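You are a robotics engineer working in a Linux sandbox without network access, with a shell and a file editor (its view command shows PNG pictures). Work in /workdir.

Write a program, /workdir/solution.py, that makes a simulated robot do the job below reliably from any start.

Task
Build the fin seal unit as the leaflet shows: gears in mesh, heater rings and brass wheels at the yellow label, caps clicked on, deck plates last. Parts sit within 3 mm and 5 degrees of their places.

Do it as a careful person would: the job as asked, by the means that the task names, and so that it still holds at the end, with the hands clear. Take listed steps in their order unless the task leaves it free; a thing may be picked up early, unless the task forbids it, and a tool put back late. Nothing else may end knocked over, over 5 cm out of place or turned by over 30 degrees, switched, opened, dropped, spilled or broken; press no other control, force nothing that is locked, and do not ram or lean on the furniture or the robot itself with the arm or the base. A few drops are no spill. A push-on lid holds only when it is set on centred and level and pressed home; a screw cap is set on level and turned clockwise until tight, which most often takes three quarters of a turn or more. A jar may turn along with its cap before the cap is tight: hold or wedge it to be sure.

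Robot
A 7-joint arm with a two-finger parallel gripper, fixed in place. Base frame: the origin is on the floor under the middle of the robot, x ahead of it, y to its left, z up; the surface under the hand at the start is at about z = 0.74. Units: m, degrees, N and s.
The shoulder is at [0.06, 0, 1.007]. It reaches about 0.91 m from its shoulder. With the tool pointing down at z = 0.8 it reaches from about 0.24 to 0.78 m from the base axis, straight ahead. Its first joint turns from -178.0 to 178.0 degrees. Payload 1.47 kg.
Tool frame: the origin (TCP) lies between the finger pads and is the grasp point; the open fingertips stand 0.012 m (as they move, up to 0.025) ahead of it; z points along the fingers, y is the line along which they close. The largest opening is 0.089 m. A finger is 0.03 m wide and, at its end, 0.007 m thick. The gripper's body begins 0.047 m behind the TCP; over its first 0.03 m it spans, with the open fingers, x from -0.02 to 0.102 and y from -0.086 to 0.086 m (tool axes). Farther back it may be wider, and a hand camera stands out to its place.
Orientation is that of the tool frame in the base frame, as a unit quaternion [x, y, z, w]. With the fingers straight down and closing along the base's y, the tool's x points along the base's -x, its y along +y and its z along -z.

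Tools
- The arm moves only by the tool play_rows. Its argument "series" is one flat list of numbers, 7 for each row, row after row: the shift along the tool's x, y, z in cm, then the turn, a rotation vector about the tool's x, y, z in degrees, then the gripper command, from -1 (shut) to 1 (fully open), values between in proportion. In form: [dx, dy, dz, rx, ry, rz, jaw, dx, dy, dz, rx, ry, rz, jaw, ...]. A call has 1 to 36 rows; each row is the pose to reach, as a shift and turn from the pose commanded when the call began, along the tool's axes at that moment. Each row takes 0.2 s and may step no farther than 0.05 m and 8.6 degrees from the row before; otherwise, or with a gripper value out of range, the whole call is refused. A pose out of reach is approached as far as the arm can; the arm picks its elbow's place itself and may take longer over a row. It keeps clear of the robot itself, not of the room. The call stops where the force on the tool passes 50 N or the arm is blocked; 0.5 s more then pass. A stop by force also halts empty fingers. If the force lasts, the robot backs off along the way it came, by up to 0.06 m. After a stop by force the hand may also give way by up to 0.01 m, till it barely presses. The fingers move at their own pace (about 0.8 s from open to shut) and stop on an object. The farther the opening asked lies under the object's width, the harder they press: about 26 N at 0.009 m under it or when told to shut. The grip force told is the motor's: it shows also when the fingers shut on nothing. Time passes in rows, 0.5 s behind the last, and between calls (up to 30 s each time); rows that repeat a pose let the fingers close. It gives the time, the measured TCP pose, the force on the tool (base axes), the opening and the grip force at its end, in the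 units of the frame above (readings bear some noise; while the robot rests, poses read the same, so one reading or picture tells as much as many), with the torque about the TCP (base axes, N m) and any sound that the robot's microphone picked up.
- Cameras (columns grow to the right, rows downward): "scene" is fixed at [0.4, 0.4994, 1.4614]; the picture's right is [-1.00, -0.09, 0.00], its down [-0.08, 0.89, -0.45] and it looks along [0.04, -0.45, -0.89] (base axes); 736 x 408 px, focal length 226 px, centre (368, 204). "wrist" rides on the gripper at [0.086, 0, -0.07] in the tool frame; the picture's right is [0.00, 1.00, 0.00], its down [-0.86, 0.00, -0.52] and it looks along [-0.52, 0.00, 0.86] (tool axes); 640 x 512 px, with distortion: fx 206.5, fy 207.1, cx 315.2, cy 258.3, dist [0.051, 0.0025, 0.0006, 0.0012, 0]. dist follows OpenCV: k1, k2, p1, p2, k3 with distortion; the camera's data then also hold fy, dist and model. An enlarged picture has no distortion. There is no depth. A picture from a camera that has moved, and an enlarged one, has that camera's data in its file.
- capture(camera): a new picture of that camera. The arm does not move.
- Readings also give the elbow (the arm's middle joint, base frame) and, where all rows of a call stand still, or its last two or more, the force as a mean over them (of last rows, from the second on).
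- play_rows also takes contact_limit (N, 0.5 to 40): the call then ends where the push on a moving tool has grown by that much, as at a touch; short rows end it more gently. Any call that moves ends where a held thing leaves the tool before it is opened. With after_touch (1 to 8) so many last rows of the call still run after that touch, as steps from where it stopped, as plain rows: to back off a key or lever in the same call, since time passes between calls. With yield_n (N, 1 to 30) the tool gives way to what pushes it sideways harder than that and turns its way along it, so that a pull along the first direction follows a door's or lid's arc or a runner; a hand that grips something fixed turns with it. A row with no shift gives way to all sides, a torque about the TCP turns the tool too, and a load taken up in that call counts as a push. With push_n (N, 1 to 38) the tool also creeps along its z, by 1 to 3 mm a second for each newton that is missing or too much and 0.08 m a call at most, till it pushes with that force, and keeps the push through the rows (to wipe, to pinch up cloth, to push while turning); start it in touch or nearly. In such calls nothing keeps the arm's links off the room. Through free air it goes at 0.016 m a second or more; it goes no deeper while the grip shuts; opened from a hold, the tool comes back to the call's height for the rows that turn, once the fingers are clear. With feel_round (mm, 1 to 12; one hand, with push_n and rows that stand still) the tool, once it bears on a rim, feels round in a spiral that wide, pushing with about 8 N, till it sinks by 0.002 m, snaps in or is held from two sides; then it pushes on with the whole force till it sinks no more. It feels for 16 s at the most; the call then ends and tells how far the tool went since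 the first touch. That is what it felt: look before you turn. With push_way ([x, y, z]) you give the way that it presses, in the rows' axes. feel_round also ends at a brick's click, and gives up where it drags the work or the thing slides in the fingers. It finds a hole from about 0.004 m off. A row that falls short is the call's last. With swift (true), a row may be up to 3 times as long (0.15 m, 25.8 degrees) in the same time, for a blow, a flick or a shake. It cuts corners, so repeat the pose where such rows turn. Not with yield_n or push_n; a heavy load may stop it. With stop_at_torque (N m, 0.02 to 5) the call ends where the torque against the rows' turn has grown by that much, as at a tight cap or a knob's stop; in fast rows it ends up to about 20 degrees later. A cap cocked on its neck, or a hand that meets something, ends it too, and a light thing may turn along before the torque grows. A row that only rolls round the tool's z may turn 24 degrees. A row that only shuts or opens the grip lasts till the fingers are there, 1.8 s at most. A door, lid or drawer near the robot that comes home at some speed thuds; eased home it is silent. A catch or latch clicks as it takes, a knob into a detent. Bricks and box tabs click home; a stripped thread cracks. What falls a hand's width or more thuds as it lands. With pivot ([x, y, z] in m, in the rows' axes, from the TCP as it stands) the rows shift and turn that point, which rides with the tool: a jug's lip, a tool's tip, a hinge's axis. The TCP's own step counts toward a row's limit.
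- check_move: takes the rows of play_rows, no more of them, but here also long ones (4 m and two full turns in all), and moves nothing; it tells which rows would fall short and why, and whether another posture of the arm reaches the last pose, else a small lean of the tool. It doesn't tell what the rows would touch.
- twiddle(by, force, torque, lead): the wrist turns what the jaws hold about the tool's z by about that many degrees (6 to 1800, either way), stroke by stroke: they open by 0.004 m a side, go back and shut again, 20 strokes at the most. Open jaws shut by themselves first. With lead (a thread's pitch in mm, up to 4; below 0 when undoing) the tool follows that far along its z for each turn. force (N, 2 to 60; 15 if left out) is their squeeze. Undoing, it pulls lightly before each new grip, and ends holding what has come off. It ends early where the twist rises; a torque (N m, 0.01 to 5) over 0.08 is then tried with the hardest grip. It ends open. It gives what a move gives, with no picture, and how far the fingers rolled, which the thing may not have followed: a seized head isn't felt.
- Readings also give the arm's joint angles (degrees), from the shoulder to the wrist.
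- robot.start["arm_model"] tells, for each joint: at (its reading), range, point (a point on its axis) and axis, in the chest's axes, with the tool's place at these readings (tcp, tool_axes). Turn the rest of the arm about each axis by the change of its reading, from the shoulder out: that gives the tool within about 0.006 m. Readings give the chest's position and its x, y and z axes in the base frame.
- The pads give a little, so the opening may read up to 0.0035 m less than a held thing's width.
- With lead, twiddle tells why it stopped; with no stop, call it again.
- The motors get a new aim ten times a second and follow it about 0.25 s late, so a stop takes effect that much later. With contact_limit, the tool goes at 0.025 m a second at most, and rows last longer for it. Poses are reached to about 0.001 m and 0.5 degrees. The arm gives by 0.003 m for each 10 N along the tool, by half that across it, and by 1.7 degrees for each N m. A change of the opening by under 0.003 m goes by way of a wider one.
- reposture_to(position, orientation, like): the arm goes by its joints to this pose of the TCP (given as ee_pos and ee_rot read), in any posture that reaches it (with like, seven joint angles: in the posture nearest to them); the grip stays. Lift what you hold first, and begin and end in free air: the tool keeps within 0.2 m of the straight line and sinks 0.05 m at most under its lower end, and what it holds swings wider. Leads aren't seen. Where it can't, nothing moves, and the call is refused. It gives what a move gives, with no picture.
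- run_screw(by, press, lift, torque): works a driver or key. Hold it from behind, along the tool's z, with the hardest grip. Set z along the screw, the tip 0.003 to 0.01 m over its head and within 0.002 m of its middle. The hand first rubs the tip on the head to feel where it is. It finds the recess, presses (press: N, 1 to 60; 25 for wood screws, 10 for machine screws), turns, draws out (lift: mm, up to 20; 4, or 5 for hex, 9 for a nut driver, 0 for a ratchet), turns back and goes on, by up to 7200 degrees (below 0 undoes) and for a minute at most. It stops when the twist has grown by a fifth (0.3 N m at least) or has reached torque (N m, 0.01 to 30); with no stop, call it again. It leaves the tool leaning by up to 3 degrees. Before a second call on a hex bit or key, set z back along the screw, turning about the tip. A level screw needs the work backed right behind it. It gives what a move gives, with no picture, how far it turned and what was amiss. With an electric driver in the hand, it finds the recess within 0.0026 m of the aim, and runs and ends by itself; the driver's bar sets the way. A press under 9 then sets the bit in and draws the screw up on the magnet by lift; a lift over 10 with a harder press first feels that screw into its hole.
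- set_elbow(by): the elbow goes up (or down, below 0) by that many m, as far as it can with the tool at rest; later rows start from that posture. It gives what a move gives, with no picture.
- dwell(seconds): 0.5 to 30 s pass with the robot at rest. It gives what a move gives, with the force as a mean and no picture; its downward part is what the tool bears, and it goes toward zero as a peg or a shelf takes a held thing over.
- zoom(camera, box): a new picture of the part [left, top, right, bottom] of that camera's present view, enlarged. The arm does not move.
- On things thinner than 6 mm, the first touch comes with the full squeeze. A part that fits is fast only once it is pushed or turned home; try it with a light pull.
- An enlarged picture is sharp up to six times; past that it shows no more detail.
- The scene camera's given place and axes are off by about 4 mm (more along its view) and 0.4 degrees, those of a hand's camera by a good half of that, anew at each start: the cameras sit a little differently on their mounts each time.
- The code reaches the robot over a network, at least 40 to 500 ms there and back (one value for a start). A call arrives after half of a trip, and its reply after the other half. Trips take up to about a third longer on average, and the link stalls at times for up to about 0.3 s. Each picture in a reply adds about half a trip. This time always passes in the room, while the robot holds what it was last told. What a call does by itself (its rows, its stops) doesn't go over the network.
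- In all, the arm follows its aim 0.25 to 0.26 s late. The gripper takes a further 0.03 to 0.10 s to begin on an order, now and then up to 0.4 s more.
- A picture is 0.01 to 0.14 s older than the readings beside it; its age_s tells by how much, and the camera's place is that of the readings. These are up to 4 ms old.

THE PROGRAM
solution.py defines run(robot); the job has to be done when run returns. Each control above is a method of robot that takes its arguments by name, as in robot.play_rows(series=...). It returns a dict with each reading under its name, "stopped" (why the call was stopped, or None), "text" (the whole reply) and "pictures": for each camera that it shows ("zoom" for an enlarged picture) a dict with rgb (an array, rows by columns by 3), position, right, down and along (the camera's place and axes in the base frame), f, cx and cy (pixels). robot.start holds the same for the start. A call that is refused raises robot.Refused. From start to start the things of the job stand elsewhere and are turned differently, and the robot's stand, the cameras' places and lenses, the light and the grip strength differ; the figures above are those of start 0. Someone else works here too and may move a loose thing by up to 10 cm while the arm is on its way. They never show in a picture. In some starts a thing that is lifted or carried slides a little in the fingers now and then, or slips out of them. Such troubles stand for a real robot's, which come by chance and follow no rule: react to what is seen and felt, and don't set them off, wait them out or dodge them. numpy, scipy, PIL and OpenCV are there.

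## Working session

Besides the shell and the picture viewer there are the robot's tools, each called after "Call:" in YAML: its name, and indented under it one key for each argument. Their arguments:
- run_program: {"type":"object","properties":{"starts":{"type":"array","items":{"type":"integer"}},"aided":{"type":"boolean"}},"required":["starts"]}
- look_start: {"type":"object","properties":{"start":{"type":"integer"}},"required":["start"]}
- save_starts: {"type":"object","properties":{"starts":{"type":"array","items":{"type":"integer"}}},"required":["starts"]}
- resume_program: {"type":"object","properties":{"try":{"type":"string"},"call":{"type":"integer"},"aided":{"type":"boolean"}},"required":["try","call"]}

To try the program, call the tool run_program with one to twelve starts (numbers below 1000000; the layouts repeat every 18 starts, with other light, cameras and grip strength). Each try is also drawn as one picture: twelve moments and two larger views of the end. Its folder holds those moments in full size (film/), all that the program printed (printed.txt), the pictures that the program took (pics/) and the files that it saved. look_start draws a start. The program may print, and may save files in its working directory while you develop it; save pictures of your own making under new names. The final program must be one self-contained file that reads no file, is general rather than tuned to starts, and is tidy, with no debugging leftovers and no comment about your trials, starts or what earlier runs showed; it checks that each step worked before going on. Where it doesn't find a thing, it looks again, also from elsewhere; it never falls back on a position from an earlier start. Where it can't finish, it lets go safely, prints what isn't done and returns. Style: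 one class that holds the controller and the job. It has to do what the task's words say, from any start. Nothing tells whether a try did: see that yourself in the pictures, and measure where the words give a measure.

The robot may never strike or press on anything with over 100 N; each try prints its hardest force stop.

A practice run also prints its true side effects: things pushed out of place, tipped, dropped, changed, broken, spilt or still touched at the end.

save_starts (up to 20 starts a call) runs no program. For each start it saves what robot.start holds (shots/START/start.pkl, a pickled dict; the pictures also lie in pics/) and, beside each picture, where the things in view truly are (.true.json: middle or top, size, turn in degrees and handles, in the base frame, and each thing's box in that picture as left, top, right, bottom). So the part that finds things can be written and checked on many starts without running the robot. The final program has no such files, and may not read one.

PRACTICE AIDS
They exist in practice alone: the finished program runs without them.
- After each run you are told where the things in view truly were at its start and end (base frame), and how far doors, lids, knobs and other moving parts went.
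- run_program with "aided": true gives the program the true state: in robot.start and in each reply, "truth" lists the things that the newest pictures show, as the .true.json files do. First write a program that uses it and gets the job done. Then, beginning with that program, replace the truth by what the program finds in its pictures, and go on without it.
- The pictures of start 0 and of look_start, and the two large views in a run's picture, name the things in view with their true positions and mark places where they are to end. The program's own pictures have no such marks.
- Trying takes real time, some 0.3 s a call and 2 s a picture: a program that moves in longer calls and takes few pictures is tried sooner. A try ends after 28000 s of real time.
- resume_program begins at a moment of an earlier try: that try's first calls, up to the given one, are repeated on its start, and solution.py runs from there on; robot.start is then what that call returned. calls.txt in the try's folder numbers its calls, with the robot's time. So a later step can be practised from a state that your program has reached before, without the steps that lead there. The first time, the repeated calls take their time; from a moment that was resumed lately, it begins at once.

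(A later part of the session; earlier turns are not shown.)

```bash
cd /workdir && wc -l dev/src.py && sed -n 1,420p dev/src.py
```

```text
1844 dev/src.py
"""Builds the fin seal unit: gears, idler, rings and spacers, wheels, caps and deck plates."""
import itertools
import sys  #D
from collections import namedtuple

import cv2
import numpy as np
from scipy.spatial import cKDTree
from scipy.spatial.transform import Rotation

MM = 1e-3
UP = np.array([0.0, 0.0, 1.0])

# A frame is a place and an orientation. A part's frame lies in the middle of its underside.
Frame = namedtuple("Frame", "pos rot")

# The part in the hand: its frame in the tool's as it was taken and as it is now, and the width of the grip.
Held = namedtuple("Held", "name frame taken width")

# grip: width between the fingers; floor: height of the part's surface under the fingertips;
# band: radii of the face whose colour tells the kind; rims: radii of the edges on its top.
Kind = namedtuple("Kind", "radius height grip floor band rims teeth root", defaults=(0, 0.0))
KINDS = {
    "steel gear": Kind(0.0271, 0.019, 0.022, 0.0073, (0.008, 0.021), (0.0105, 0.0068), 20, 0.02165),
    "idler": Kind(0.0221, 0.019, 0.022, 0.0073, (0.009, 0.016), (0.0105, 0.0068), 16, 0.01675),
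    "heater ring": Kind(0.0175, 0.014, 0.035, 0.0, (0.008, 0.0165), (0.0172, 0.0066)),
    "spacer": Kind(0.011, 0.014, 0.022, 0.0, (0.0073, 0.0102), (0.01045, 0.0068)),
    "brass wheel": Kind(0.0245, 0.013, 0.049, 0.0, (0.009, 0.023), (0.0238, 0.0068)),
    "green wheel": Kind(0.0245, 0.013, 0.049, 0.0, (0.0195, 0.0235), (0.024, 0.01835, 0.0068)),
    "cap": Kind(0.011, 0.0135, 0.022, 0.0, (0.0, 0.0095), (0.01025,)),
    "deck plate": Kind(0.12, 0.0203, 0.012, 0.0054, (), ()),
}

REVERSIBLE = ("heater ring", "spacer", "brass wheel", "green wheel")
SHINY = ("heater ring", "spacer", "deck plate")
BORE = 0.0068

# The base's x runs along its length, toward the yellow label's end; the labels lie at -y.
BASE_HALF = (0.125, 0.068)
BASE_TOP, STUB_TOP, SHAFT_TOP, POST_TOP, PIN_TOP = 0.017, 0.040, 0.072, 0.080, 0.0866
POST_X, POST_Y = (0.0984, 0.1096), (0.0136, 0.0494)
PIN = (0.104, 0.022)
LABELS, LABEL_Y = ((-0.0801, -0.0099), (0.012, 0.078)), (-0.0658, -0.0544)
HOT = ((0.045, -0.025), (0.045, 0.025))
COLD = ((-0.045, -0.025), (-0.045, 0.025))
STUB = (0.0, 0.025)

# A deck plate's x runs along its length; the rail lies at +y.
PLATE_HALF = (0.118, 0.025)
RAIL_Y, HOLE_Y, HOLE_RADIUS = (0.013, 0.0247), -0.00606, 0.00386

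# The places in the leaflet's order: kind, place on the base, turn in degrees.
Slot = namedtuple("Slot", "name xy z turn")
SLOTS = (
    [Slot("steel gear", xy, BASE_TOP, 9 * (xy[1] > 0)) for xy in HOT + COLD]
    + [Slot("idler", STUB, BASE_TOP, 0)]
    + [Slot("heater ring", xy, 0.036, 0) for xy in HOT]
    + [Slot("spacer", xy, 0.036, 0) for xy in COLD]
    + [Slot("brass wheel", xy, 0.050, 0) for xy in HOT]
    + [Slot("green wheel", xy, 0.050, 0) for xy in COLD]
    + [Slot("cap", xy, 0.063, 0) for xy in HOT + COLD]
    + [Slot("deck plate", (0.0, side * (PIN[1] - HOLE_Y)), POST_TOP, 90 - 90 * side) for side in (1, -1)]
)

FULL_OPENING, FINGER_GAP = 0.0889, 0.009
WRIST_BACK, WRIST_SIDE, ARM_LENGTH = 0.247, 0.076, 0.638
UPPER_ARM, FOREARM, FOREARM_KINK = 0.297, 0.351, 12.7
WRIST_TURN = 165
HAND_MARGINS = np.array([0, 0, 0, 0.001, 0.003, 0.007, 0.008])
TRAVEL_HEIGHT = 0.14
PUSH = 0.05
MAP_STEP, MAP_SIZE = 0.004, 520
SWEEPS = ((1, 0.57), (-1, 0.6), (1, 0.46), (-1, 0.5))
ATTEMPTS = 10


class Trouble(Exception):
    """A step did not work; it may be tried again."""


class FinSealBuilder:
    """The arm's controller, the camera's work and the job itself."""

    def __init__(self, robot):
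        self.robot = robot
        self.state = start = robot.start
        self.aim = self.measured()
        self.opening = FULL_OPENING
        self.shoulder = np.add(start["chest position"], start["arm_model"]["point"][1])
        self.lens = start["pictures"]["wrist"]
        self.eye = np.array([0.086, 0.0, -0.0706])
        self.eye_axes = np.array([[0, 1, 0], [-0.8557, 0, -0.5175], [-0.5175, 0, 0.8557]])
        self.mount = np.zeros(6)
        # The table's hue in this light follows from that of the gripper's body, at the picture's foot.
        self.tone = np.median(self.hue(self.lens["rgb"][470:505, 200:440]), axis=(0, 1)) + [0.06, 0.16]
        self.table = 0.74
        self.map_corner = self.shoulder[:2] - MAP_STEP * MAP_SIZE / 2
        self.bare = np.zeros((MAP_SIZE, MAP_SIZE), np.uint8)
        self.tabletop = np.zeros((MAP_SIZE, MAP_SIZE), np.float32)
        self.leaflet = np.zeros((0, 3))
        self.surfaces = {}
        self.attitudes = self.downward(0) * Rotation.from_euler(
            "XY", list(itertools.product(range(-30, 31, 5), range(-45, 66, 5))), degrees=True)
        self.base = None
        self.loose = []
        self.done = []
        self.held = None
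        self.clicked = False
        self.focus = self.aim.pos
        self.failures = []
        self.sweeps = itertools.cycle(SWEEPS)
        self.shots = 0  #D
        self.log = open("log.txt", "w")  #D
        self.truth = None  #D

    def note(self, *words):  #D
        with np.printoptions(precision=2, suppress=True, linewidth=200):  #D
            print(f"[{self.state['time_s']:.0f}s p{self.shots}]", *[round(w, 3) if isinstance(w, float) else w for w in words], file=self.log, flush=True)  #D

    def keep(self, tag, picture, **more):  #D
        import pickle  #D
        pickle.dump(dict(picture=picture, mount=self.mount, table=self.table, base=self.base and tuple(self.base), tool=tuple(self.measured()), width=self.state["width"], truth=self.truth, tone=self.tone, loose=[dict(p, frame=tuple(p["frame"])) for p in self.loose], **more), open(f"v{self.shots:03d}_{tag}.pkl", "wb"))  #D

    # ---------------------------------------------------------------- geometry

    @staticmethod
    def wrap(angle, period=360.0):
        return (angle + period / 2) % period - period / 2

    @staticmethod
    def ramp(x, zero, one):
        return np.clip((x - zero) / (one - zero), 0, 1).astype(np.float32)

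    @staticmethod
    def spin(degrees):
        return Rotation.from_euler("z", degrees, degrees=True)

    @staticmethod
    def yaw(rot):
        """Where a frame's x points, read from its y, which stays level."""
        x, y, _ = rot.apply([0, 1, 0])
        return np.degrees(np.arctan2(y, x)) + (90 if rot.apply(UP)[2] < 0 else -90)

    @staticmethod
    def lean(rot):
        """How far a frame's z is from pointing up."""
        return np.degrees(np.arccos(np.clip(rot.apply(UP)[2], -1, 1)))

    @staticmethod
    def place(frame, points):
        return frame.rot.apply(points) + frame.pos

    @staticmethod
    def local(frame, points):
        return frame.rot.inv().apply(np.subtract(points, frame.pos))

    def chain(self, outer, inner):
        return Frame(self.place(outer, inner.pos), outer.rot * inner.rot)

    def invert(self, frame):
        return Frame(self.local(frame, np.zeros(3)), frame.rot.inv())

    @staticmethod
    def turned(frame, pivot, degrees):
        """The frame, turned about the pivot by a rotation vector."""
        turn = Rotation.from_rotvec(degrees, degrees=True)
        return Frame(pivot + turn.apply(frame.pos - pivot), turn * frame.rot)

    @staticmethod
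    def lifted(frame, by):
        return Frame(frame.pos + by * UP, frame.rot)

    def flat(self, xy, yaw=0.0):
        """The frame of a thing that lies on the table."""
        return Frame(np.array([xy[0], xy[1], self.table]), self.spin(yaw))

    def downward(self, heading, tilt=0.0):
        """Fingers down, the camera on the side of heading, the fingers leaning that way by tilt."""
        return self.spin(heading) * Rotation.from_euler("XY", [180, tilt], degrees=True)

    def polar(self, pos):
        x, y = np.subtract(pos[:2], self.shoulder[:2])
        return np.hypot(x, y), np.degrees(np.arctan2(y, x))

    def around(self, radius, bearing, z):
        return np.r_[self.shoulder[:2], z] + self.spin(bearing).apply([radius, 0, 0])

    @staticmethod
    def circle(x, y, z, radius, count=24):
        """Points of an edge, each with the edge's direction."""
        a = np.arange(count) * 2 * np.pi / count
        return np.c_[x + radius * np.cos(a), y + radius * np.sin(a), z + 0 * a, -np.sin(a), np.cos(a), 0 * a]

    @staticmethod
    def rectangle(xs, ys, z, spacing):
        (x0, x1), (y0, y1) = sorted(xs), sorted(ys)
        corners = np.array([[x0, y0, z], [x1, y0, z], [x1, y1, z], [x0, y1, z]])
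        sides = []
        for a, b in zip(corners, np.roll(corners, -1, 0)):
            length = np.linalg.norm(b - a)
            count = max(3, int(length / spacing))
            share = (np.arange(count)[:, None] + 0.7) / (count + 0.4)
            sides.append(np.hstack([a + share * (b - a), np.tile((b - a) / length, (count, 1))]))
        return np.vstack(sides)

    # ---------------------------------------------------------------- the hand's room

    @staticmethod
    def fingertip(opening):
        """How far the fingertips stand ahead of the TCP; they swing on 55 mm links."""
        return np.sqrt(0.055 ** 2 - (opening / 2 - 0.009) ** 2) - 0.03

    def hand_blocks(self, opening):
        """Boxes round the hand's +y half, from the fingertip up: two opposite corners each."""
        tip, half = self.fingertip(opening), opening / 2
        return np.array([
            [-0.015, half, tip - 0.0075, 0.015, half + 0.0075, tip],
            [-0.015, half, tip - 0.040, 0.015, half + 0.0145, tip - 0.0075],
            [-0.016, half, tip - 0.048, 0.016, half + 0.022, tip - 0.040],
            [-0.018, half, tip - 0.057, 0.018, half + 0.031, tip - 0.048],
            [-0.020, half, -0.077, 0.020, half + 0.042, tip - 0.057],
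            [-0.030, -0.045, -0.140, 0.105, 0.045, -0.047],
            [-0.055, -0.055, -0.300, 0.055, 0.055, -0.085]])

    def hand_corners(self, opening):
        """The corners of those boxes: by box, by half of the hand and by corner."""
        corners = np.array([list(itertools.product(*block.reshape(2, 3).T)) for block in self.hand_blocks(opening)])
        return np.stack([corners, corners * [1, -1, 1]], axis=1)

    def hand_gaps(self, tool, opening, points):
        """Each point's distance from each box of the hand."""
        blocks, p = self.hand_blocks(opening), self.local(tool, points)
        p[:, 1] = np.abs(p[:, 1])
        out = np.maximum(blocks[:, :3] - p[:, None], p[:, None] - blocks[:, 3:])
        return np.linalg.norm(np.maximum(out, 0), axis=2) + np.minimum(out.max(2), 0)

    def clearances(self, tool, opening, obstacles):
        """Each box's least distance from the obstacles, less a margin that grows up the hand."""
        near = obstacles[np.linalg.norm(obstacles[:, :2] - tool.pos[:2], axis=1) < 0.25]
        return self.hand_gaps(tool, opening, near).min(0) - HAND_MARGINS if len(near) else 1 - HAND_MARGINS

    def wrist_room(self, tool, obstacles):
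        return np.linalg.norm(obstacles - self.place(tool, -WRIST_BACK * UP), axis=1).min() - 0.1

    def solids(self, name, spacing):
        """A thing as upright prisms: each one's outline and its lower and upper height."""
        def disc(x, y, radius):
            return self.circle(x, y, 0, radius, max(8, int(2 * np.pi * radius / spacing)))

        def block(xs, ys):
            return self.rectangle(xs, ys, 0, spacing)

        if name == "base":
            solids = [(block(*[(-h, h) for h in BASE_HALF]), 0, BASE_TOP), (disc(*STUB, 6 * MM), BASE_TOP, STUB_TOP)]
            solids += [(block(xs, LABEL_Y), BASE_TOP, BASE_TOP) for xs in LABELS]
            for x, y in HOT + COLD:
                solids += [(disc(x, y, 6 * MM), BASE_TOP, SHAFT_TOP),
                           (block(np.copysign(POST_X, x), np.copysign(POST_Y, y)), BASE_TOP, POST_TOP),
                           (disc(*np.copysign(PIN, (x, y)), 3 * MM), POST_TOP, PIN_TOP)]
            return solids
        kind = KINDS[name]
        if name == "deck plate":
            length, width = [(-h, h) for h in PLATE_HALF]
            return [(block(length, width), 0, kind.floor), (block(length, RAIL_Y), kind.floor, kind.height)]
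        hub = [(disc(0, 0, kind.grip / 2), kind.floor, kind.height)] if kind.floor else []
        return [(disc(0, 0, kind.radius), 0, kind.floor or kind.height)] + hub

    def surface(self, name, spacing=4 * MM):
        """Points all over a thing, each with the surface's normal."""
        if (name, spacing) not in self.surfaces:
            points = []
            for outline, low, high in self.solids(name, spacing):
                wall = np.c_[outline[:, :3], np.cross(outline[:, 3:], UP)]
                points += [wall + np.r_[z * UP, 0, 0, 0] for z in np.linspace(low, high, 2 + int((high - low) / spacing))]
                face = self.grid(np.ptp(wall[:, :2], axis=0).max() / 2, spacing) + wall[:, :3].mean(0)
                face = face[(face @ wall[:, 3:].T < (wall[:, :3] * wall[:, 3:]).sum(1)).all(1)]
                sides = ((high, UP),) if low or name == "base" else ((high, UP), (low, -UP))
                points += [np.c_[face + z * UP, np.tile(normal, (len(face), 1))] for z, normal in sides]
            self.surfaces[name, spacing] = np.vstack(points)
        return self.surfaces[name, spacing]

    def shell(self, name, frame, spacing=4 * MM):
        return self.place(frame, self.surface(name, spacing)[:, :3])

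    def things(self, without=None):
        """The name and frame of the base, of each fitted part and of each loose one."""
        return ([("base", self.base)]
                + [(slot.name, self.seat(slot)) for slot in self.done
                   if not isinstance(without, Slot) or slot.xy != without.xy]
                + [(part["name"], part["frame"]) for part in self.loose if part is not without])

    def obstacles(self, without=None):
        """Points on the leaflet, the unit and the loose parts."""
        return np.vstack([self.leaflet] + [self.shell(*thing) for thing in self.things(without)])

    def spare_reach(self, tool):
        """How much farther the arm could stretch at this pose."""
        axis = tool.rot.apply(UP)
        flange = tool.pos - WRIST_BACK * axis - self.shoulder
        side = flange - axis * (flange @ axis)
        return ARM_LENGTH - np.linalg.norm(flange - WRIST_SIDE * side / np.linalg.norm(side))

    def is_easy(self, tool):
        """Whether the arm takes this pose, and one above it, with the wrist well short of straight."""
        if min(self.spare_reach(tool), self.spare_reach(self.lifted(tool, 0.06))) < 0:
            return False
        wrist, span = self.place(tool, -WRIST_BACK * UP), ARM_LENGTH - self.spare_reach(tool)
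        radius, bearing = self.polar(wrist)
        pitch = np.arctan2(self.shoulder[2] - wrist[2], radius - WRIST_SIDE) + np.arccos(
            min((span ** 2 + FOREARM ** 2 - UPPER_ARM ** 2) / (2 * span * FOREARM), 1))
        forearm = Rotation.from_euler("ZY", [bearing, np.degrees(pitch) + FOREARM_KINK], degrees=True)
        _, aside, up = forearm.inv().apply(tool.rot.apply(UP))
        return 0.4 * abs(aside) - up > 0.33 and abs(self.wrist_turn(tool)) < WRIST_TURN

    def in_reach(self, tool):
        """The pose, drawn toward the robot as far as needed."""
        radius, bearing = self.polar(tool.pos)
        while radius > 0.3 and (self.spare_reach(tool) < 0
                                or self.clearances(tool, self.opening, self.leaflet).min() < 0):
            radius -= 2 * MM
            tool = Frame(self.around(radius, bearing, tool.pos[2]), tool.rot)
        return tool

    def raised(self, tool):
        """The pose above the given one at which the hand and what it holds pass over everything."""
        hang = -tool.rot.apply(self.shell(*self.held[:2]))[:, 2].min() if self.held else 0
        return self.in_reach(Frame(np.r_[tool.pos[:2], self.table + TRAVEL_HEIGHT + max(hang - 0.036, 0)], tool.rot))

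    def leaned(self, tool, pivot):
        """The pose, leaning outward about the pivot by the few degrees that bring it within reach."""
        axis = self.spin(self.polar(tool.pos)[1]).apply([0, -1, 0])
        for _ in range(10):
            if self.spare_reach(self.lifted(tool, 0.04)) < -4 * MM:
                tool = self.turned(tool, pivot, 0.5 * axis)
        return tool

    def wrist_turn(self, tool):
        return self.wrap(self.yaw(tool.rot) - self.polar(tool.pos)[1])

    # ---------------------------------------------------------------- motion

    def measured(self):
        return Frame(np.array(self.state["ee_pos"], float), Rotation.from_quat(self.state["ee_rot"]))

    def play(self, waypoints, step=0.03, **options):
        """Goes straight from pose to pose; tells whether the last one was reached."""
        poses = []
        for a, b in zip([self.aim] + waypoints, waypoints):
            shift, turn = b.pos - a.pos, (b.rot * a.rot.inv()).as_rotvec(degrees=True)
            count = 1 + int(max(np.linalg.norm(shift) / step, np.linalg.norm(turn) / 8))
            poses += [Frame(a.pos + s * shift, Rotation.from_rotvec(s * turn, degrees=True) * a.rot)
                      for s in np.arange(1, count + 1) / count]
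        for first in range(0, len(poses), 20):
            batch, series = poses[first:first + 20], []
            for pose in batch:
                turn = (self.aim.rot.inv() * pose.rot).as_rotvec(degrees=True)
                series += [*100 * self.local(self.aim, pose.pos), *turn, 2 * self.opening / FULL_OPENING - 1]
            self.state = self.robot.play_rows(series=[float(x) for x in series], **options)
            now, way = self.measured(), batch[-1].pos - self.aim.pos
            if not self.state["stopped"]:
                self.aim = batch[-1]
            elif "contact_limit" in options and way.any():
                self.aim = Frame(self.aim.pos + way * ((now.pos - self.aim.pos) @ way) / (way @ way), self.aim.rot)
            else:
                self.aim = now
            if self.state["stopped"] or self.state.get("heard"):  #D
                self.note("   stopped:", str(self.state["stopped"])[:150], "heard", self.state.get("heard"), "F", self.state["wrist_force"], now.pos * 1000, self.state["joint angles"])  #D
            self.clicked |= "snap" in str(self.state.get("heard"))
            self.check_grip()
            if self.state["stopped"]:
                return False
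        return True

    def check_grip(self):
        """Notices a part that has slipped out of the fingers."""
        if self.held and self.state["width"] < self.held.width - 5 * MM:
            name, self.held, self.focus = self.held.name, None, self.measured().pos
            self.note(self.state["text"])  #D
            raise Trouble(f"the {name} slipped out of the fingers")

    def rise(self, by, **options):
        return self.play([self.lifted(self.aim, by)], **options)

    def rise_clear(self):
        """Goes straight up to the height from which the hand passes over everything."""
        lack = self.raised(self.aim).pos[2] - self.aim.pos[2]
        if lack > 5 * MM and not self.play([self.lifted(self.aim, max(lack - 0.04, lack / 2)), self.raised(self.aim)]):
            raise Trouble("the way up was cut short")

    def settle(self, goal, within=0.6 * MM, lever=0.06):
        """Brings the measured pose, and not only the commanded one, to the goal."""
        for _ in range(4):
            now = self.measured()
            shift, turn = goal.pos - now.pos, goal.rot * now.rot.inv()
            if max(np.linalg.norm(shift * [1, 1, 0.5]), lever * turn.magnitude()) < within:
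                break
            if not self.play([Frame(self.aim.pos + shift, turn * self.aim.rot)], contact_limit=8):
                raise Trouble("the hand met something")

    def set_fingers(self, opening):
        self.opening = opening
        self.play([self.aim])

    def posture(self, goal):
        """Goes by the joints, to the posture with the elbow up; tells whether there was a way."""
        like = [self.polar(goal.pos)[1], 0, 0, 100, 0, 80, -self.wrist_turn(goal)]
        try:
            self.state = self.robot.reposture_to(position=goal.pos.tolist(), orientation=goal.rot.as_quat().tolist(),
                                                 like=[float(a) for a in like])
        except self.robot.Refused:
            self.note("   posture refused", goal.pos * 1000, self.state["joint angles"])  #D
            return False
        self.aim = self.measured() if self.state["stopped"] else goal
        self.note("   posture", self.state["stopped"], self.state["joint angles"])  #D
        self.check_grip()
        return not self.state["stopped"]

    def mend_posture(self):
        """Brings an elbow that has wandered to one side back up, high over the table."""
        bearing, turn = self.polar(self.aim.pos)[1], self.wrist_turn(self.aim)
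```

```bash
cd /workdir && sed -n 420,860p dev/src.py
```

```text
        bearing, turn = self.polar(self.aim.pos)[1], self.wrist_turn(self.aim)
        self.note("   mend", self.state["joint angles"])  #D
        for height, share in ((0.28, 1), (0.34, 0.5), (0.4, 0)):
            high = Frame(self.around(0.5, bearing, self.table + height), self.downward(bearing + share * turn))
            self.play([high], 0.048)
            if self.aim.pos[2] > self.table + 0.2 and self.posture(high):
                return

    def arc(self, start, goal):
        """Poses from start to goal round the robot, within the wrist's range and steeply leaning only at the ends."""
        a, b = (np.r_[self.polar(f.pos), f.pos[2], self.wrist_turn(f),
                      np.degrees(np.arcsin(f.rot.apply([1, 0, 0])[2]))] for f in (start, goal))
        change = b - a
        length = np.linalg.norm([change[0], np.radians(change[1]) * max(a[0], b[0]), change[2]])
        count = 1 + int(max(length / 0.04, np.hypot(change[1] + change[3], change[4]) / 7.5))
        way = [a + change * i / count for i in range(1, count)]
        for pose in way:
            pose[4] = min(pose[4], max(0, *(end[4] - 3 * abs(pose[3] - end[3]) / 4 for end in (a, b))))
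        return [self.in_reach(Frame(self.around(r, bearing, z), self.downward(bearing + turn, tilt)))
                for r, bearing, z, turn, tilt in way] + [goal]

    def travel(self, goal):
        """Goes over everything on the table, and in front of the leaflet, to a pose as high."""
        self.rise_clear()
        if abs(self.state["joint angles"][2]) > (75 if self.held else 40):
            self.mend_posture()
        path = self.arc(self.aim, goal)
        if min(self.clearances(pose, self.opening, self.leaflet).min() for pose in path) < 0.01:
            near, far = (Frame(self.around(min(self.polar(f.pos)[0], 0.54), self.polar(f.pos)[1], f.pos[2]), f.rot)
                         for f in (self.aim, goal))
            path = self.arc(self.aim, near) + self.arc(near, far) + self.arc(far, goal)
        arrived, now = self.play(path, 0.048), self.measured()
        if not arrived or np.linalg.norm(now.pos - goal.pos) > 0.015:
            self.mend_posture()
            raise Trouble("the way was cut short")
        drift = Rotation.from_rotvec(0.3 * (now.rot * goal.rot.inv()).as_rotvec())
        self.aim = Frame(goal.pos + 0.3 * (now.pos - goal.pos), drift * goal.rot)

    # ---------------------------------------------------------------- pictures

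    def look(self, points, lowest_row=400):
        """An enlarged picture from the hand's camera that takes in the points."""
        seen = (self.local(self.measured(), points) - self.eye) @ self.eye_axes.T
        xy = seen[:, :2] / np.maximum(seen[:, 2:], 0.3 * np.linalg.norm(seen, axis=1, keepdims=True))
        square = (xy ** 2).sum(1, keepdims=True)
        uv = (self.lens["f"] * xy * (1 + self.lens["dist"][0] * square) + [self.lens["cx"], self.lens["cy"]])
        uv = np.clip(uv, [90, 10], [540, lowest_row])
        middle, half = (uv.min(0) + uv.max(0)) / 2, max(44, *np.ptp(uv, axis=0) * [0.4, 0.5])
        bottom = min(max(middle[1] + half, 2 * half), lowest_row)
        box = [middle[0] - 1.25 * half, max(bottom - 2 * half, 0), middle[0] + 1.25 * half, bottom]
        reply = self.robot.zoom(camera="wrist", box=[int(np.clip(x, 0, 640)) for x in box])
        picture = reply["pictures"]["zoom"]
        self.truth = reply.get("truth")  #D
        self.shots += 1  #D
        self.keep(sys._getframe(1).f_code.co_name, picture, held=self.held and (self.held[0], tuple(self.held[1])), done=[SLOTS.index(slot) for slot in self.done])  #D
        return self.prepare(picture)

    def prepare(self, picture):
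        u, _, vt = np.linalg.svd(np.array([picture["right"], picture["down"], picture["along"]], float))
        rgb = np.asarray(picture["rgb"], np.float32)
        log = cv2.GaussianBlur(np.log(rgb + 30), (0, 0), 0.9)
        gx, gy = (cv2.Sobel(log, cv2.CV_32F, dx, 1 - dx) / 8 for dx in (1, 0))
        plates = [self.seat(slot) for slot in self.done if slot.name == "deck plate"]
        if self.held and self.held.name == "deck plate":
            plates.append(self.chain(self.measured(), self.held.frame))
        return {"rgb": cv2.GaussianBlur(rgb, (0, 0), 0.7), "axes": u @ vt, "f": picture["f"],
                "position": np.array(picture["position"], float),
                "centre": np.array([picture["cx"], picture["cy"]]) - 0.5,
                "slopes": np.dstack([(gx * gx).mean(2), (gx * gy).mean(2), (gy * gy).mean(2)]),
                "tool": self.measured(), "opening": self.state["width"], "held": self.held, "plates": plates}

    def camera(self, view, mount=None):
        """The view's 3 x 4 projection, with the camera's true seat on its mount."""
        mount = self.mount if mount is None else mount
        lens = np.array([[view["f"], 0, view["centre"][0]], [0, view["f"], view["centre"][1]], [0, 0, 1]])
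        place = np.c_[view["axes"], -view["axes"] @ view["position"] - mount[3:]]
        return lens @ cv2.Rodrigues(mount[:3])[0] @ place

    def project(self, view, points, mount=None):
        matrix = self.camera(view, mount)
        seen = points @ matrix[:, :3].T + matrix[:, 3]
        return seen[..., :2] / np.maximum(seen[..., 2:], 1e-3)

    @staticmethod
    def sample(image, uv):
        flat = np.clip(uv, -99, 9999).astype(np.float32).reshape(-1, uv.shape[-2], 2)
        return cv2.remap(image, flat, None, cv2.INTER_LINEAR).reshape(uv.shape[:-1] + image.shape[2:])

    def past_hand(self, view):
        """A mask of the picture that leaves out the fingers and what they hold."""
        shapes = [self.place(view["tool"], box) for box in self.hand_corners(view["opening"])[:5].reshape(-1, 8, 3)]
        if view["held"]:
            shapes.append(self.span(view["held"].name, self.chain(view["tool"], view["held"].frame), 3 * MM))
        mask = np.ones(view["rgb"].shape[:2], np.float32)
        for shape in shapes:
            cv2.fillConvexPoly(mask, cv2.convexHull(self.project(view, shape).astype(np.int32)), 0)
        return mask

    @staticmethod
    def plane(corner, step, z):
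        """From a cell of a level map to its place in the room."""
        return np.array([[step, 0, corner[0]], [0, step, corner[1]], [0, 0, z], [0, 0, 1]])

    def top_view(self, view, corner, size, step, z):
        """The picture redrawn on the level plane at z, as maps of how much each cell looks like each thing."""
        matrix = self.camera(view) @ self.plane(corner, step, z)
        flags = cv2.INTER_LINEAR | cv2.WARP_INVERSE_MAP
        rgb = cv2.warpPerspective(view["rgb"], matrix, (size, size), flags=flags)
        seen = cv2.warpPerspective(self.past_hand(view), matrix, (size, size), flags=flags)
        ahead = np.add.outer(matrix[2, 1] * np.arange(size), matrix[2, 0] * np.arange(size)) + matrix[2, 2]
        return self.colours(rgb, (seen > 0.99) & (ahead > 0), step)

    @staticmethod
    def hue(rgb):
        """How red and how yellow each pixel is, whatever its brightness."""
        return -np.diff(np.log(np.asarray(rgb, np.float32) + 8), axis=2)

    def colours(self, rgb, seen, step):
        """Sorts colours by how they differ from the table's, which takes out the light's cast."""
        hue, tone = self.hue(rgb), self.tone
        for spread in (0.09, 0.04):
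            off = np.abs(hue - tone)
            plain = seen & (off[..., 0] < spread) & (off[..., 1] < spread) & (rgb[..., 1] > 35)
            if plain.sum() > 0.05 * seen.sum():
                tone = np.median(hue[plain][::7], axis=0)
        red, yellow = hue[..., 0] - tone[0], hue[..., 1] - tone[1]
        usual = np.median(rgb[..., 1][plain][::7]) if plain.any() else 120.0
        plain, window = plain.astype(np.float32), (int(0.07 / step) | 1,) * 2
        light = (rgb[..., 1] * (cv2.blur(plain, window) + 0.02)
                 / (cv2.blur(plain * rgb[..., 1], window) + 0.02 * usual))
        ramp = self.ramp
        dull = ramp(abs(red + 0.04), 0.2, 0.14) * ramp(yellow, -0.45, -0.35) * ramp(yellow, 0.2, 0.1)
        glare = ramp(light, 1.3, 1.5)
        grey = np.maximum(ramp(yellow, -0.04, -0.09), glare) * dull
        tan = ramp(abs(red), 0.08, 0.05) * ramp(abs(yellow), 0.09, 0.055)
        gold = ramp(yellow, 0.25, 0.5) * ramp(red, -0.25, -0.15)
        maps = {"seen": 1.0, "light": np.log(light + 0.05), "table": tan * (1 - glare),
                "base": ramp(red, 0.1, 0.25) * (1 - gold), "label": gold,
                "steel gear": grey * ramp(light, 1.0, 0.8),
                "idler": tan * ramp(light, 0.95, 1.15),
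                "heater ring": grey * ramp(light, 0.8, 1.1),
                "spacer": grey,
                "brass wheel": np.maximum(gold, 0.9 * glare),
                "green wheel": ramp(red, -0.12, -0.3) * ramp(yellow, -0.25, -0.1),
                "cap": ramp(yellow, -0.4, -0.6),
                "deck plate": grey * ramp(light, 0.55, 0.8)}
        return {name: (m * seen).astype(np.float32) for name, m in maps.items()}

    # ---------------------------------------------------------------- finding things

    def round_parts(self, view, centre, half):
        """The round parts that lie on the table within half of the centre."""
        step, corner = 1.25 * MM, np.asarray(centre[:2]) - half
        maps = self.top_view(view, corner, int(2 * half / step), step, self.table + 0.012)
        foot, above = view["position"][:2], view["position"][2] - self.table
        reach = np.hypot(*np.mgrid[-28:29, -28:29]) * step
        found = []
        for name, kind in KINDS.items():
            if not kind.band:
                continue
            face = (reach >= kind.band[0]) & (reach <= kind.band[1])
            rim = (reach >= kind.radius + MM) & (reach <= kind.radius + 6 * MM)
            match = cv2.filter2D(maps[name], -1, (face / face.sum() - rim / rim.sum()).astype(np.float32))
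            peaks = (match == cv2.dilate(match, np.ones((9, 9), np.uint8))) & (match > 0.25)
            for cell in np.argwhere(peaks)[:, ::-1]:
                xy = corner + cell * step
                wall = (foot - xy) * (kind.floor or kind.height) / above
                score = self.likeness(maps, name, cell, step, wall)
                on_post = self.covers("base", self.base, xy + (foot - xy) * (POST_TOP - 0.012) / above)
                if score > (0.7 if on_post else 0.4):
                    xy = xy - (foot - xy) * (0.012 - 0.8 * (kind.floor or kind.height)) / above
                    found.append({"name": name, "frame": self.flat(xy), "score": score})
        return found

    def likeness(self, maps, name, cell, step, wall):
        """How much the spot looks like that part, standing free; wall is where its side shows."""
        kind = KINDS[name]
        angles = np.arange(96) * 2 * np.pi / 96
        spokes = np.c_[np.cos(angles), np.sin(angles)]

        def ring(layer, inner, outer, shift=0.0):
            radii = np.linspace(inner, outer, 4)[:, None, None]
            return self.sample(maps[layer], cell + (radii * spokes + shift) / step).mean(0)

        beyond = kind.radius + 3.5 * MM, kind.radius + 7 * MM, np.outer(spokes @ wall > 0, wall)
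        free = (ring("seen", *beyond) - ring("deck plate" if name == "idler" else name, *beyond)).mean()
        shape = 0.0 if name == "idler" else free ** 3
        if kind.teeth:
            wave = np.exp(1j * kind.teeth * angles)
            teeth = max(abs((ring(layer, kind.root + MM, kind.radius - MM, np.array(shift)) * wave).mean())
                        for shift in itertools.product((-1.5 * MM, 0, 1.5 * MM), repeat=2)
                        for layer in (name, "light"))
            shape = max(shape, free * self.ramp(teeth, 0.04, 0.1))
        score = float(shape * ring(name, *kind.band).mean() * self.ramp(ring("table", *beyond).mean(), 0.15, 0.6))
        return max(score, 0) ** 0.5 if name == "idler" else score

    def oblongs(self, layer, corner, half_size):
        """The places where a map shows a filled rectangle of that size, best first."""
        x, y = np.meshgrid(*[np.arange(-40, 41) * MAP_STEP] * 2)
        best, turns = np.zeros_like(layer), np.zeros_like(layer)
        for turn in np.arange(0, 180, 2.5):
            c, s = np.cos(np.radians(turn)), np.sin(np.radians(turn))
            out = np.maximum(abs(c * x + s * y) - half_size[0], abs(c * y - s * x) - half_size[1])
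            inside = self.ramp(out, MAP_STEP / 2, -MAP_STEP / 2)
            rim = self.ramp(out, 3.5 * MAP_STEP, 2.5 * MAP_STEP) - inside
            match = cv2.filter2D(layer, -1, inside / inside.sum() - rim / rim.sum())
            turns[match > best] = turn
            best = np.maximum(best, match)
        peaks = (best == cv2.dilate(best, np.ones((15, 15), np.uint8))) & (best > 0.4)
        return sorted(({"frame": self.flat(corner + MAP_STEP * np.array([col, row]), turns[row, col]),
                        "score": float(best[row, col])} for row, col in np.argwhere(peaks)),
                      key=lambda thing: -thing["score"])

    def plates(self, views, metal, corner):
        """The deck plates that lie on the table, each measured in the nearest picture that shows all of it."""
        name, found = "deck plate", []
        for thing in self.oblongs(metal, corner, PLATE_HALF):
            outline = self.place(thing["frame"], self.rectangle(*[(-h, h) for h in PLATE_HALF], 0, 0.03)[:, :3])
            whole = [view for view in views if self.sample(self.past_hand(view), self.project(view, outline)).mean() > 0.85]
            if thing["score"] > 0.55 and whole:
                view = min(whole, key=lambda view: np.linalg.norm(view["position"] - thing["frame"].pos))
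                frame, share = self.measure(view, name, thing["frame"])
                if share > 0.6:
                    found.append({"name": name, "frame": frame, "score": thing["score"]})
        return found

    def find_base(self, red, gold):
        """The red plate, turned so that the yellow label lies where it should."""
        for thing in self.oblongs(red, self.map_corner, BASE_HALF):
            spots = np.array([[x, y, 0] for x in np.linspace(*LABELS[1], 8) for y in np.linspace(-0.07, -0.05, 5)])
            frames = [Frame(thing["frame"].pos, self.spin(turn) * thing["frame"].rot) for turn in (0, 180)]
            label = [self.on_map(gold, self.place(frame, spots)).mean() for frame in frames]
            self.note("base", thing["score"], thing["frame"].pos * 1000, np.array(label))  #D
            if max(label) > 0.05 + 2 * min(label):
                return frames[int(np.argmax(label))]
        return None

    def find_leaflet(self, paper):
        """Points on the leaflet's face, which leans back from the edge that it stands on."""
        block = np.ones((5, 5), np.uint8)
        paper = cv2.morphologyEx(cv2.morphologyEx(paper.astype(np.uint8), cv2.MORPH_CLOSE, block), cv2.MORPH_OPEN, block)
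        sides = []
        for contour in cv2.findContours(paper, cv2.RETR_EXTERNAL, cv2.CHAIN_APPROX_NONE)[0]:
            if cv2.contourArea(contour) * MAP_STEP ** 2 > 0.015:
                hull = self.map_corner + MAP_STEP * cv2.approxPolyDP(cv2.convexHull(contour), 3, True)[:, 0]
                sides += [(a, b) for a, b in zip(hull, np.roll(hull, -1, 0)) if self.polar((a + b) / 2)[0] > 0.5]
        if sides:
            a, b = max(sides, key=lambda side: self.wrap(self.polar(side[0])[1] - self.polar(side[1])[1]))
            back = self.spin(90).apply(np.r_[b - a, 0]) / np.linalg.norm(b - a)
            self.note("leaflet", a * 1000, b * 1000, back)  #D
            self.leaflet = np.array([np.r_[a + s * (b - a), self.table] + h * (UP + 0.55 * back)
                                     for s in np.linspace(0, 1, 30) for h in np.linspace(0, 0.27, 19)])

    def covers(self, name, frame, xy):
        """Whether the point lies on the base or the part."""
        x, y, _ = np.abs(self.spin(-self.yaw(frame.rot)).apply(np.r_[xy[:2] - frame.pos[:2], 0]))
        half = {"base": BASE_HALF, "deck plate": PLATE_HALF}.get(name)
        if half:
            return x < half[0] + 5 * MM and y < half[1] + 5 * MM
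        return np.hypot(x, y) < KINDS[name].radius + 7 * MM

    def remember(self, found):
        """Adds sightings to the list of loose parts; of two at one place, the larger and clearer stays."""
        kept = []
        for part in sorted(found + self.loose,
                           key=lambda p: (not p.get("stray"), -p["score"] - 10 * KINDS[p["name"]].radius)):
            xy = part["frame"].pos
            on_table = self.polar(xy)[0] < 0.95 and self.on_map(self.tabletop, xy[None])[0] > 0.5
            taken = [("base", self.base)] + [(other["name"], other["frame"]) for other in kept if not other.get("stray")]
            if part.get("stray") or on_table and not any(self.covers(*thing, xy) for thing in taken) and all(
                    np.linalg.norm(self.middle(part) - self.middle(other)) > 0.012 for other in kept):
                kept.append(part)
        self.loose = kept

    def forget(self, part):
        self.loose = [other for other in self.loose if other is not part]

    def on_map(self, layer, points):
        return self.sample(layer, (points[:, :2] - self.map_corner) / MAP_STEP)

    def survey(self, with_base=False):
        """Sweeps the hand's camera over the table, each time along another way, and maps it."""
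        views, (side, radius) = [], next(self.sweeps)

        def view_at(bearing):
            goal = Frame(self.around(radius, bearing, self.table + 0.34), self.downward(bearing + 90 * side))
            if not self.posture(goal):
                return False
            corners = [self.place(goal, [x, y, 0.34]) for x in (-0.3, 0.26) for y in (-0.45, 0.45)]
            views.append(self.look(np.array(corners), 230 if self.held else 285))
            beyond = [self.around(r, bearing + way * a, 0) for r in np.arange(0.35, 0.88, 0.03) for a in (8, 12, 16)]
            return self.on_map(self.table_maps(views[-1])["table"], np.array(beyond)).mean() > 0.12

        self.rise_clear()
        first = self.polar(self.aim.pos)[1]
        if self.aim.pos[2] < self.table + 0.2:
            self.travel(Frame(self.around(radius, first, self.table + 0.3), self.downward(first + 90 * side)))
        for way, bearing in ((1, first), (-1, first - 22)):
            while view_at(bearing) and abs(bearing) < 135:
                bearing += 22 * way
        if len(views) < 2:
            self.mend_posture()
            raise Trouble("the sweep was cut short")
        self.digest(views, with_base)
        return views

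    def table_maps(self, view):
        return self.top_view(view, self.map_corner, MAP_SIZE, MAP_STEP, self.table + 0.008)

    def map_cells(self, z):
        return np.dstack([*np.meshgrid(*[np.arange(MAP_SIZE)] * 2), np.ones((MAP_SIZE, MAP_SIZE))]) @ self.plane(
            self.map_corner, MAP_STEP, z)[:3].T

    def digest(self, views, with_base=False):
        """Joins the views of a sweep into one map and finds the things on it."""
        cells, maps = self.map_cells(self.table)[..., :2], [self.table_maps(view) for view in views]
        nearest = np.argmin([np.linalg.norm(cells - view["position"][:2], axis=2) + 9 * (1 - layers["seen"])
                             for view, layers in zip(views, maps)], axis=0)
        ever = {name: np.max([layers[name] for layers in maps], axis=0) for name in maps[0]}
        bare = (np.choose(nearest, [layers["table"] for layers in maps]) > 0.5).astype(np.uint8)
        wide = cv2.findNonZero(cv2.morphologyEx(bare, cv2.MORPH_OPEN, np.ones((9, 9), np.uint8)))
        if wide is None:
            raise Trouble("the table is not in view")
        self.bare, self.tabletop = bare, cv2.fillConvexPoly(0 * self.tabletop, cv2.convexHull(wide), 1)
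        if with_base:
            red = np.maximum(ever["base"], ever["label"]) * (1 - ever["table"])
            self.base = self.find_base(red, ever["label"]) or self.base
        if self.base is None:
            return
        plates = self.plates(views, np.choose(nearest, [layers["deck plate"] for layers in maps]), self.map_corner)
        paper = (ever["heater ring"] + ever["base"] > 0.5) & (ever["table"] < 0.5)
        for frame, half in [(self.base, BASE_HALF)] + [(plate["frame"], PLATE_HALF) for plate in plates]:
            inside = np.abs(self.local(frame, np.c_[cells.reshape(-1, 2), np.zeros(MAP_SIZE ** 2)])[:, :2])
            paper &= (inside > np.add(half, 0.012)).any(1).reshape(paper.shape)
        if not len(self.leaflet):
            self.find_leaflet(paper)
        self.remember(plates + [part for view in views for part in self.round_parts(view, view["position"], 0.42)])
        self.note("map", [(p["name"][:5], round(p["score"], 2), *np.round(p["frame"].pos[:2] * 1000).astype(int).tolist()) for p in self.loose])  #D

    # ---------------------------------------------------------------- measuring by edges

    def edges(self, name, eye):
        """The edges of a thing that a camera at eye (in the thing's frame) can see."""
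        if name == "base":
            edges = [self.rectangle((-0.12484, 0.12484), (-0.06773, 0.06773), 0.0151, 8 * MM)]
            edges += [self.rectangle(xs, LABEL_Y, 0.0178, 5 * MM) for xs in LABELS]
            for sx, sy in itertools.product((-1, 1), repeat=2):
                edges += [self.rectangle(np.multiply(sx, POST_X), np.multiply(sy, POST_Y), POST_TOP, 3 * MM),
                          self.circle(sx * HOT[1][0], sy * HOT[1][1], SHAFT_TOP, 4.06 * MM, 12)]
            return np.vstack(edges)
        kind = KINDS[name]
        if name == "deck plate":
            length = (-PLATE_HALF[0], PLATE_HALF[0])
            sheet = self.rectangle(length, (-PLATE_HALF[1], 0.0123), kind.floor, 3 * MM)
            return np.vstack([sheet[sheet[:, 1] < 0.012], self.rectangle(length, RAIL_Y, kind.height, 3 * MM)]
                             + [self.circle(x, HOLE_Y, kind.floor, HOLE_RADIUS) for x in (-PIN[0], PIN[0])])
        edges = [self.circle(0, 0, kind.height, r, int(24 + 2000 * r)) for r in kind.rims]
        if kind.teeth:
            edges.append(self.teeth_edges(kind, eye))
        else:
            foot = self.circle(0, 0, 0.5 * MM, kind.radius, int(24 + 1000 * kind.radius))
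            edges.append(foot[np.einsum("ij,ij->i", foot[:, :2], eye[:2] - foot[:, :2]) > 0.02 * kind.radius])
        return np.vstack(edges)

    def teeth_edges(self, kind, eye):
        """The upper and lower edges of a gear's teeth, where they stand against the background."""
        depths, widths = np.array([4.1, 2.1, 0.8, 0]) * MM, np.array([1.55, 1.5, 1.0, 0.6]) * MM
        tooth = [[kind.radius - d, side * w, 0, side, -slope, 0]
                 for d, w, slope in zip(depths, widths, (0, 0.2, 0.45)) for side in (-1, 1)]
        tooth = np.array(tooth + [[kind.radius, 0, 0, 0, -1, 0]], float)
        gap = self.spin(180 / kind.teeth)
        tooth = np.vstack([tooth, np.r_[gap.apply([kind.root, 0, 0]), gap.apply([0, -1, 0])]])
        ring = np.vstack([np.hstack([turn.apply(tooth[:, :3]), turn.apply(tooth[:, 3:])])
                          for turn in (self.spin(360 * i / kind.teeth) for i in range(kind.teeth))])
        edges = np.vstack([ring, ring + [0, 0, kind.floor, 0, 0, 0]])
        outside = edges[:, :3] + 0.3 * MM * np.cross(UP, edges[:, 3:])
        heights = np.r_[np.linspace(0, kind.floor, 8), np.linspace(kind.floor, kind.height, 5)][:, None, None]
        rays = outside + (eye - outside) * (heights - outside[:, 2:]) / (eye[2] - outside[:, 2:])
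        radius = np.hypot(rays[..., 0], rays[..., 1])
        aside = radius * np.abs(self.wrap(np.arctan2(rays[..., 1], rays[..., 0]), 2 * np.pi / kind.teeth))
        solid = (radius < kind.root) | (aside < np.interp(radius, kind.radius - depths, widths, right=-1))
        solid[8:] = radius[8:] < kind.grip / 2
        return edges[~solid.any(0)]

    def visible(self, view, name, frame):
        """The edges of a thing that lie in the picture and are not behind the fingers."""
        edges = self.edges(name, self.local(frame, view["position"]))
        points = self.place(frame, edges[:, :3])
        uv = self.project(view, points)
        shown = ((uv > 6) & (uv < np.subtract(view["rgb"].shape[1::-1], 6))).all(1)
        eye = self.local(view["tool"], view["position"])
        way = self.local(view["tool"], points) - eye
        for x in (0.015, 0.0, -0.015):
            share = np.clip((x - eye[0]) / np.minimum(way[:, :1], -1e-6), 0.5, 1)
            crossing = self.place(view["tool"], eye + share * way)
            shown &= self.hand_gaps(view["tool"], view["opening"], crossing)[:, :3].min(1) > 0.8 * MM
        for plate in view["plates"] if name == "base" else []:
            eye, far = self.local(plate, view["position"]), self.local(plate, points)
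            for z in (0, KINDS["deck plate"].height):
                crossing = eye + (far - eye) * (z - eye[2]) / (far[:, 2:] - eye[2])
                shown &= (np.abs(crossing[:, :2]) > np.add(PLATE_HALF, MM)).any(1)
        return edges[shown]

    def normals(self, view, frame, edges):
        """Where the edges lie in the picture, and the directions across them."""
        points = self.place(frame, edges[:, :3])
        uv = self.project(view, points)
        along = self.project(view, points + 1e-4 * frame.rot.apply(edges[:, 3:])) - uv
        return uv, along[:, ::-1] * [-1, 1] / np.linalg.norm(along, axis=1, keepdims=True)

    def strength(self, slopes, uv, normals):
        """How sharply the picture changes across each direction."""
        weights = np.stack([normals[:, 0] ** 2, 2 * normals[:, 0] * normals[:, 1], normals[:, 1] ** 2], 1)
        return np.sqrt(np.maximum((self.sample(slopes, uv) * weights).sum(-1), 0))

    def scale(self, view, frame):
        """Pixels to a metre, at the thing."""
        return view["f"] / ((frame.pos - view["position"]) @ view["axes"][2])

    def best_match(self, view, name, frames, shifts):
        """Of the frames, each moved by each shift, the one whose edges fit the picture best."""
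        blur = max(0.7, 0.35 * MM * self.scale(view, frames[0]))
        slopes = cv2.GaussianBlur(view["slopes"], (0, 0), blur)
        best = (-1, None)
        for frame in frames:
            edges = self.visible(view, name, frame)
            if len(edges) < 12:
                continue
            _, normals = self.normals(view, frame, edges)
            uv = self.project(view, self.place(frame, edges[:, :3]) + shifts[:, None])
            across = self.strength(slopes, uv, normals)
            along = self.strength(slopes, uv, normals[:, ::-1] * [-1, 1])
            scores = ((across - along) / (across + along + 0.02)).mean(1)
            if scores.max() > best[0]:
                best = scores.max(), Frame(frame.pos + shifts[scores.argmax()], frame.rot)
        if best[1] is None:
            raise Trouble(f"the {name} is out of view")
        return best[1]

    def fit(self, views, name, frame, freedom, ranges, axes=None, calibrate=False):
        """Fits a thing's edges to the pictures; gives its frame and the share of edges that agree.
```

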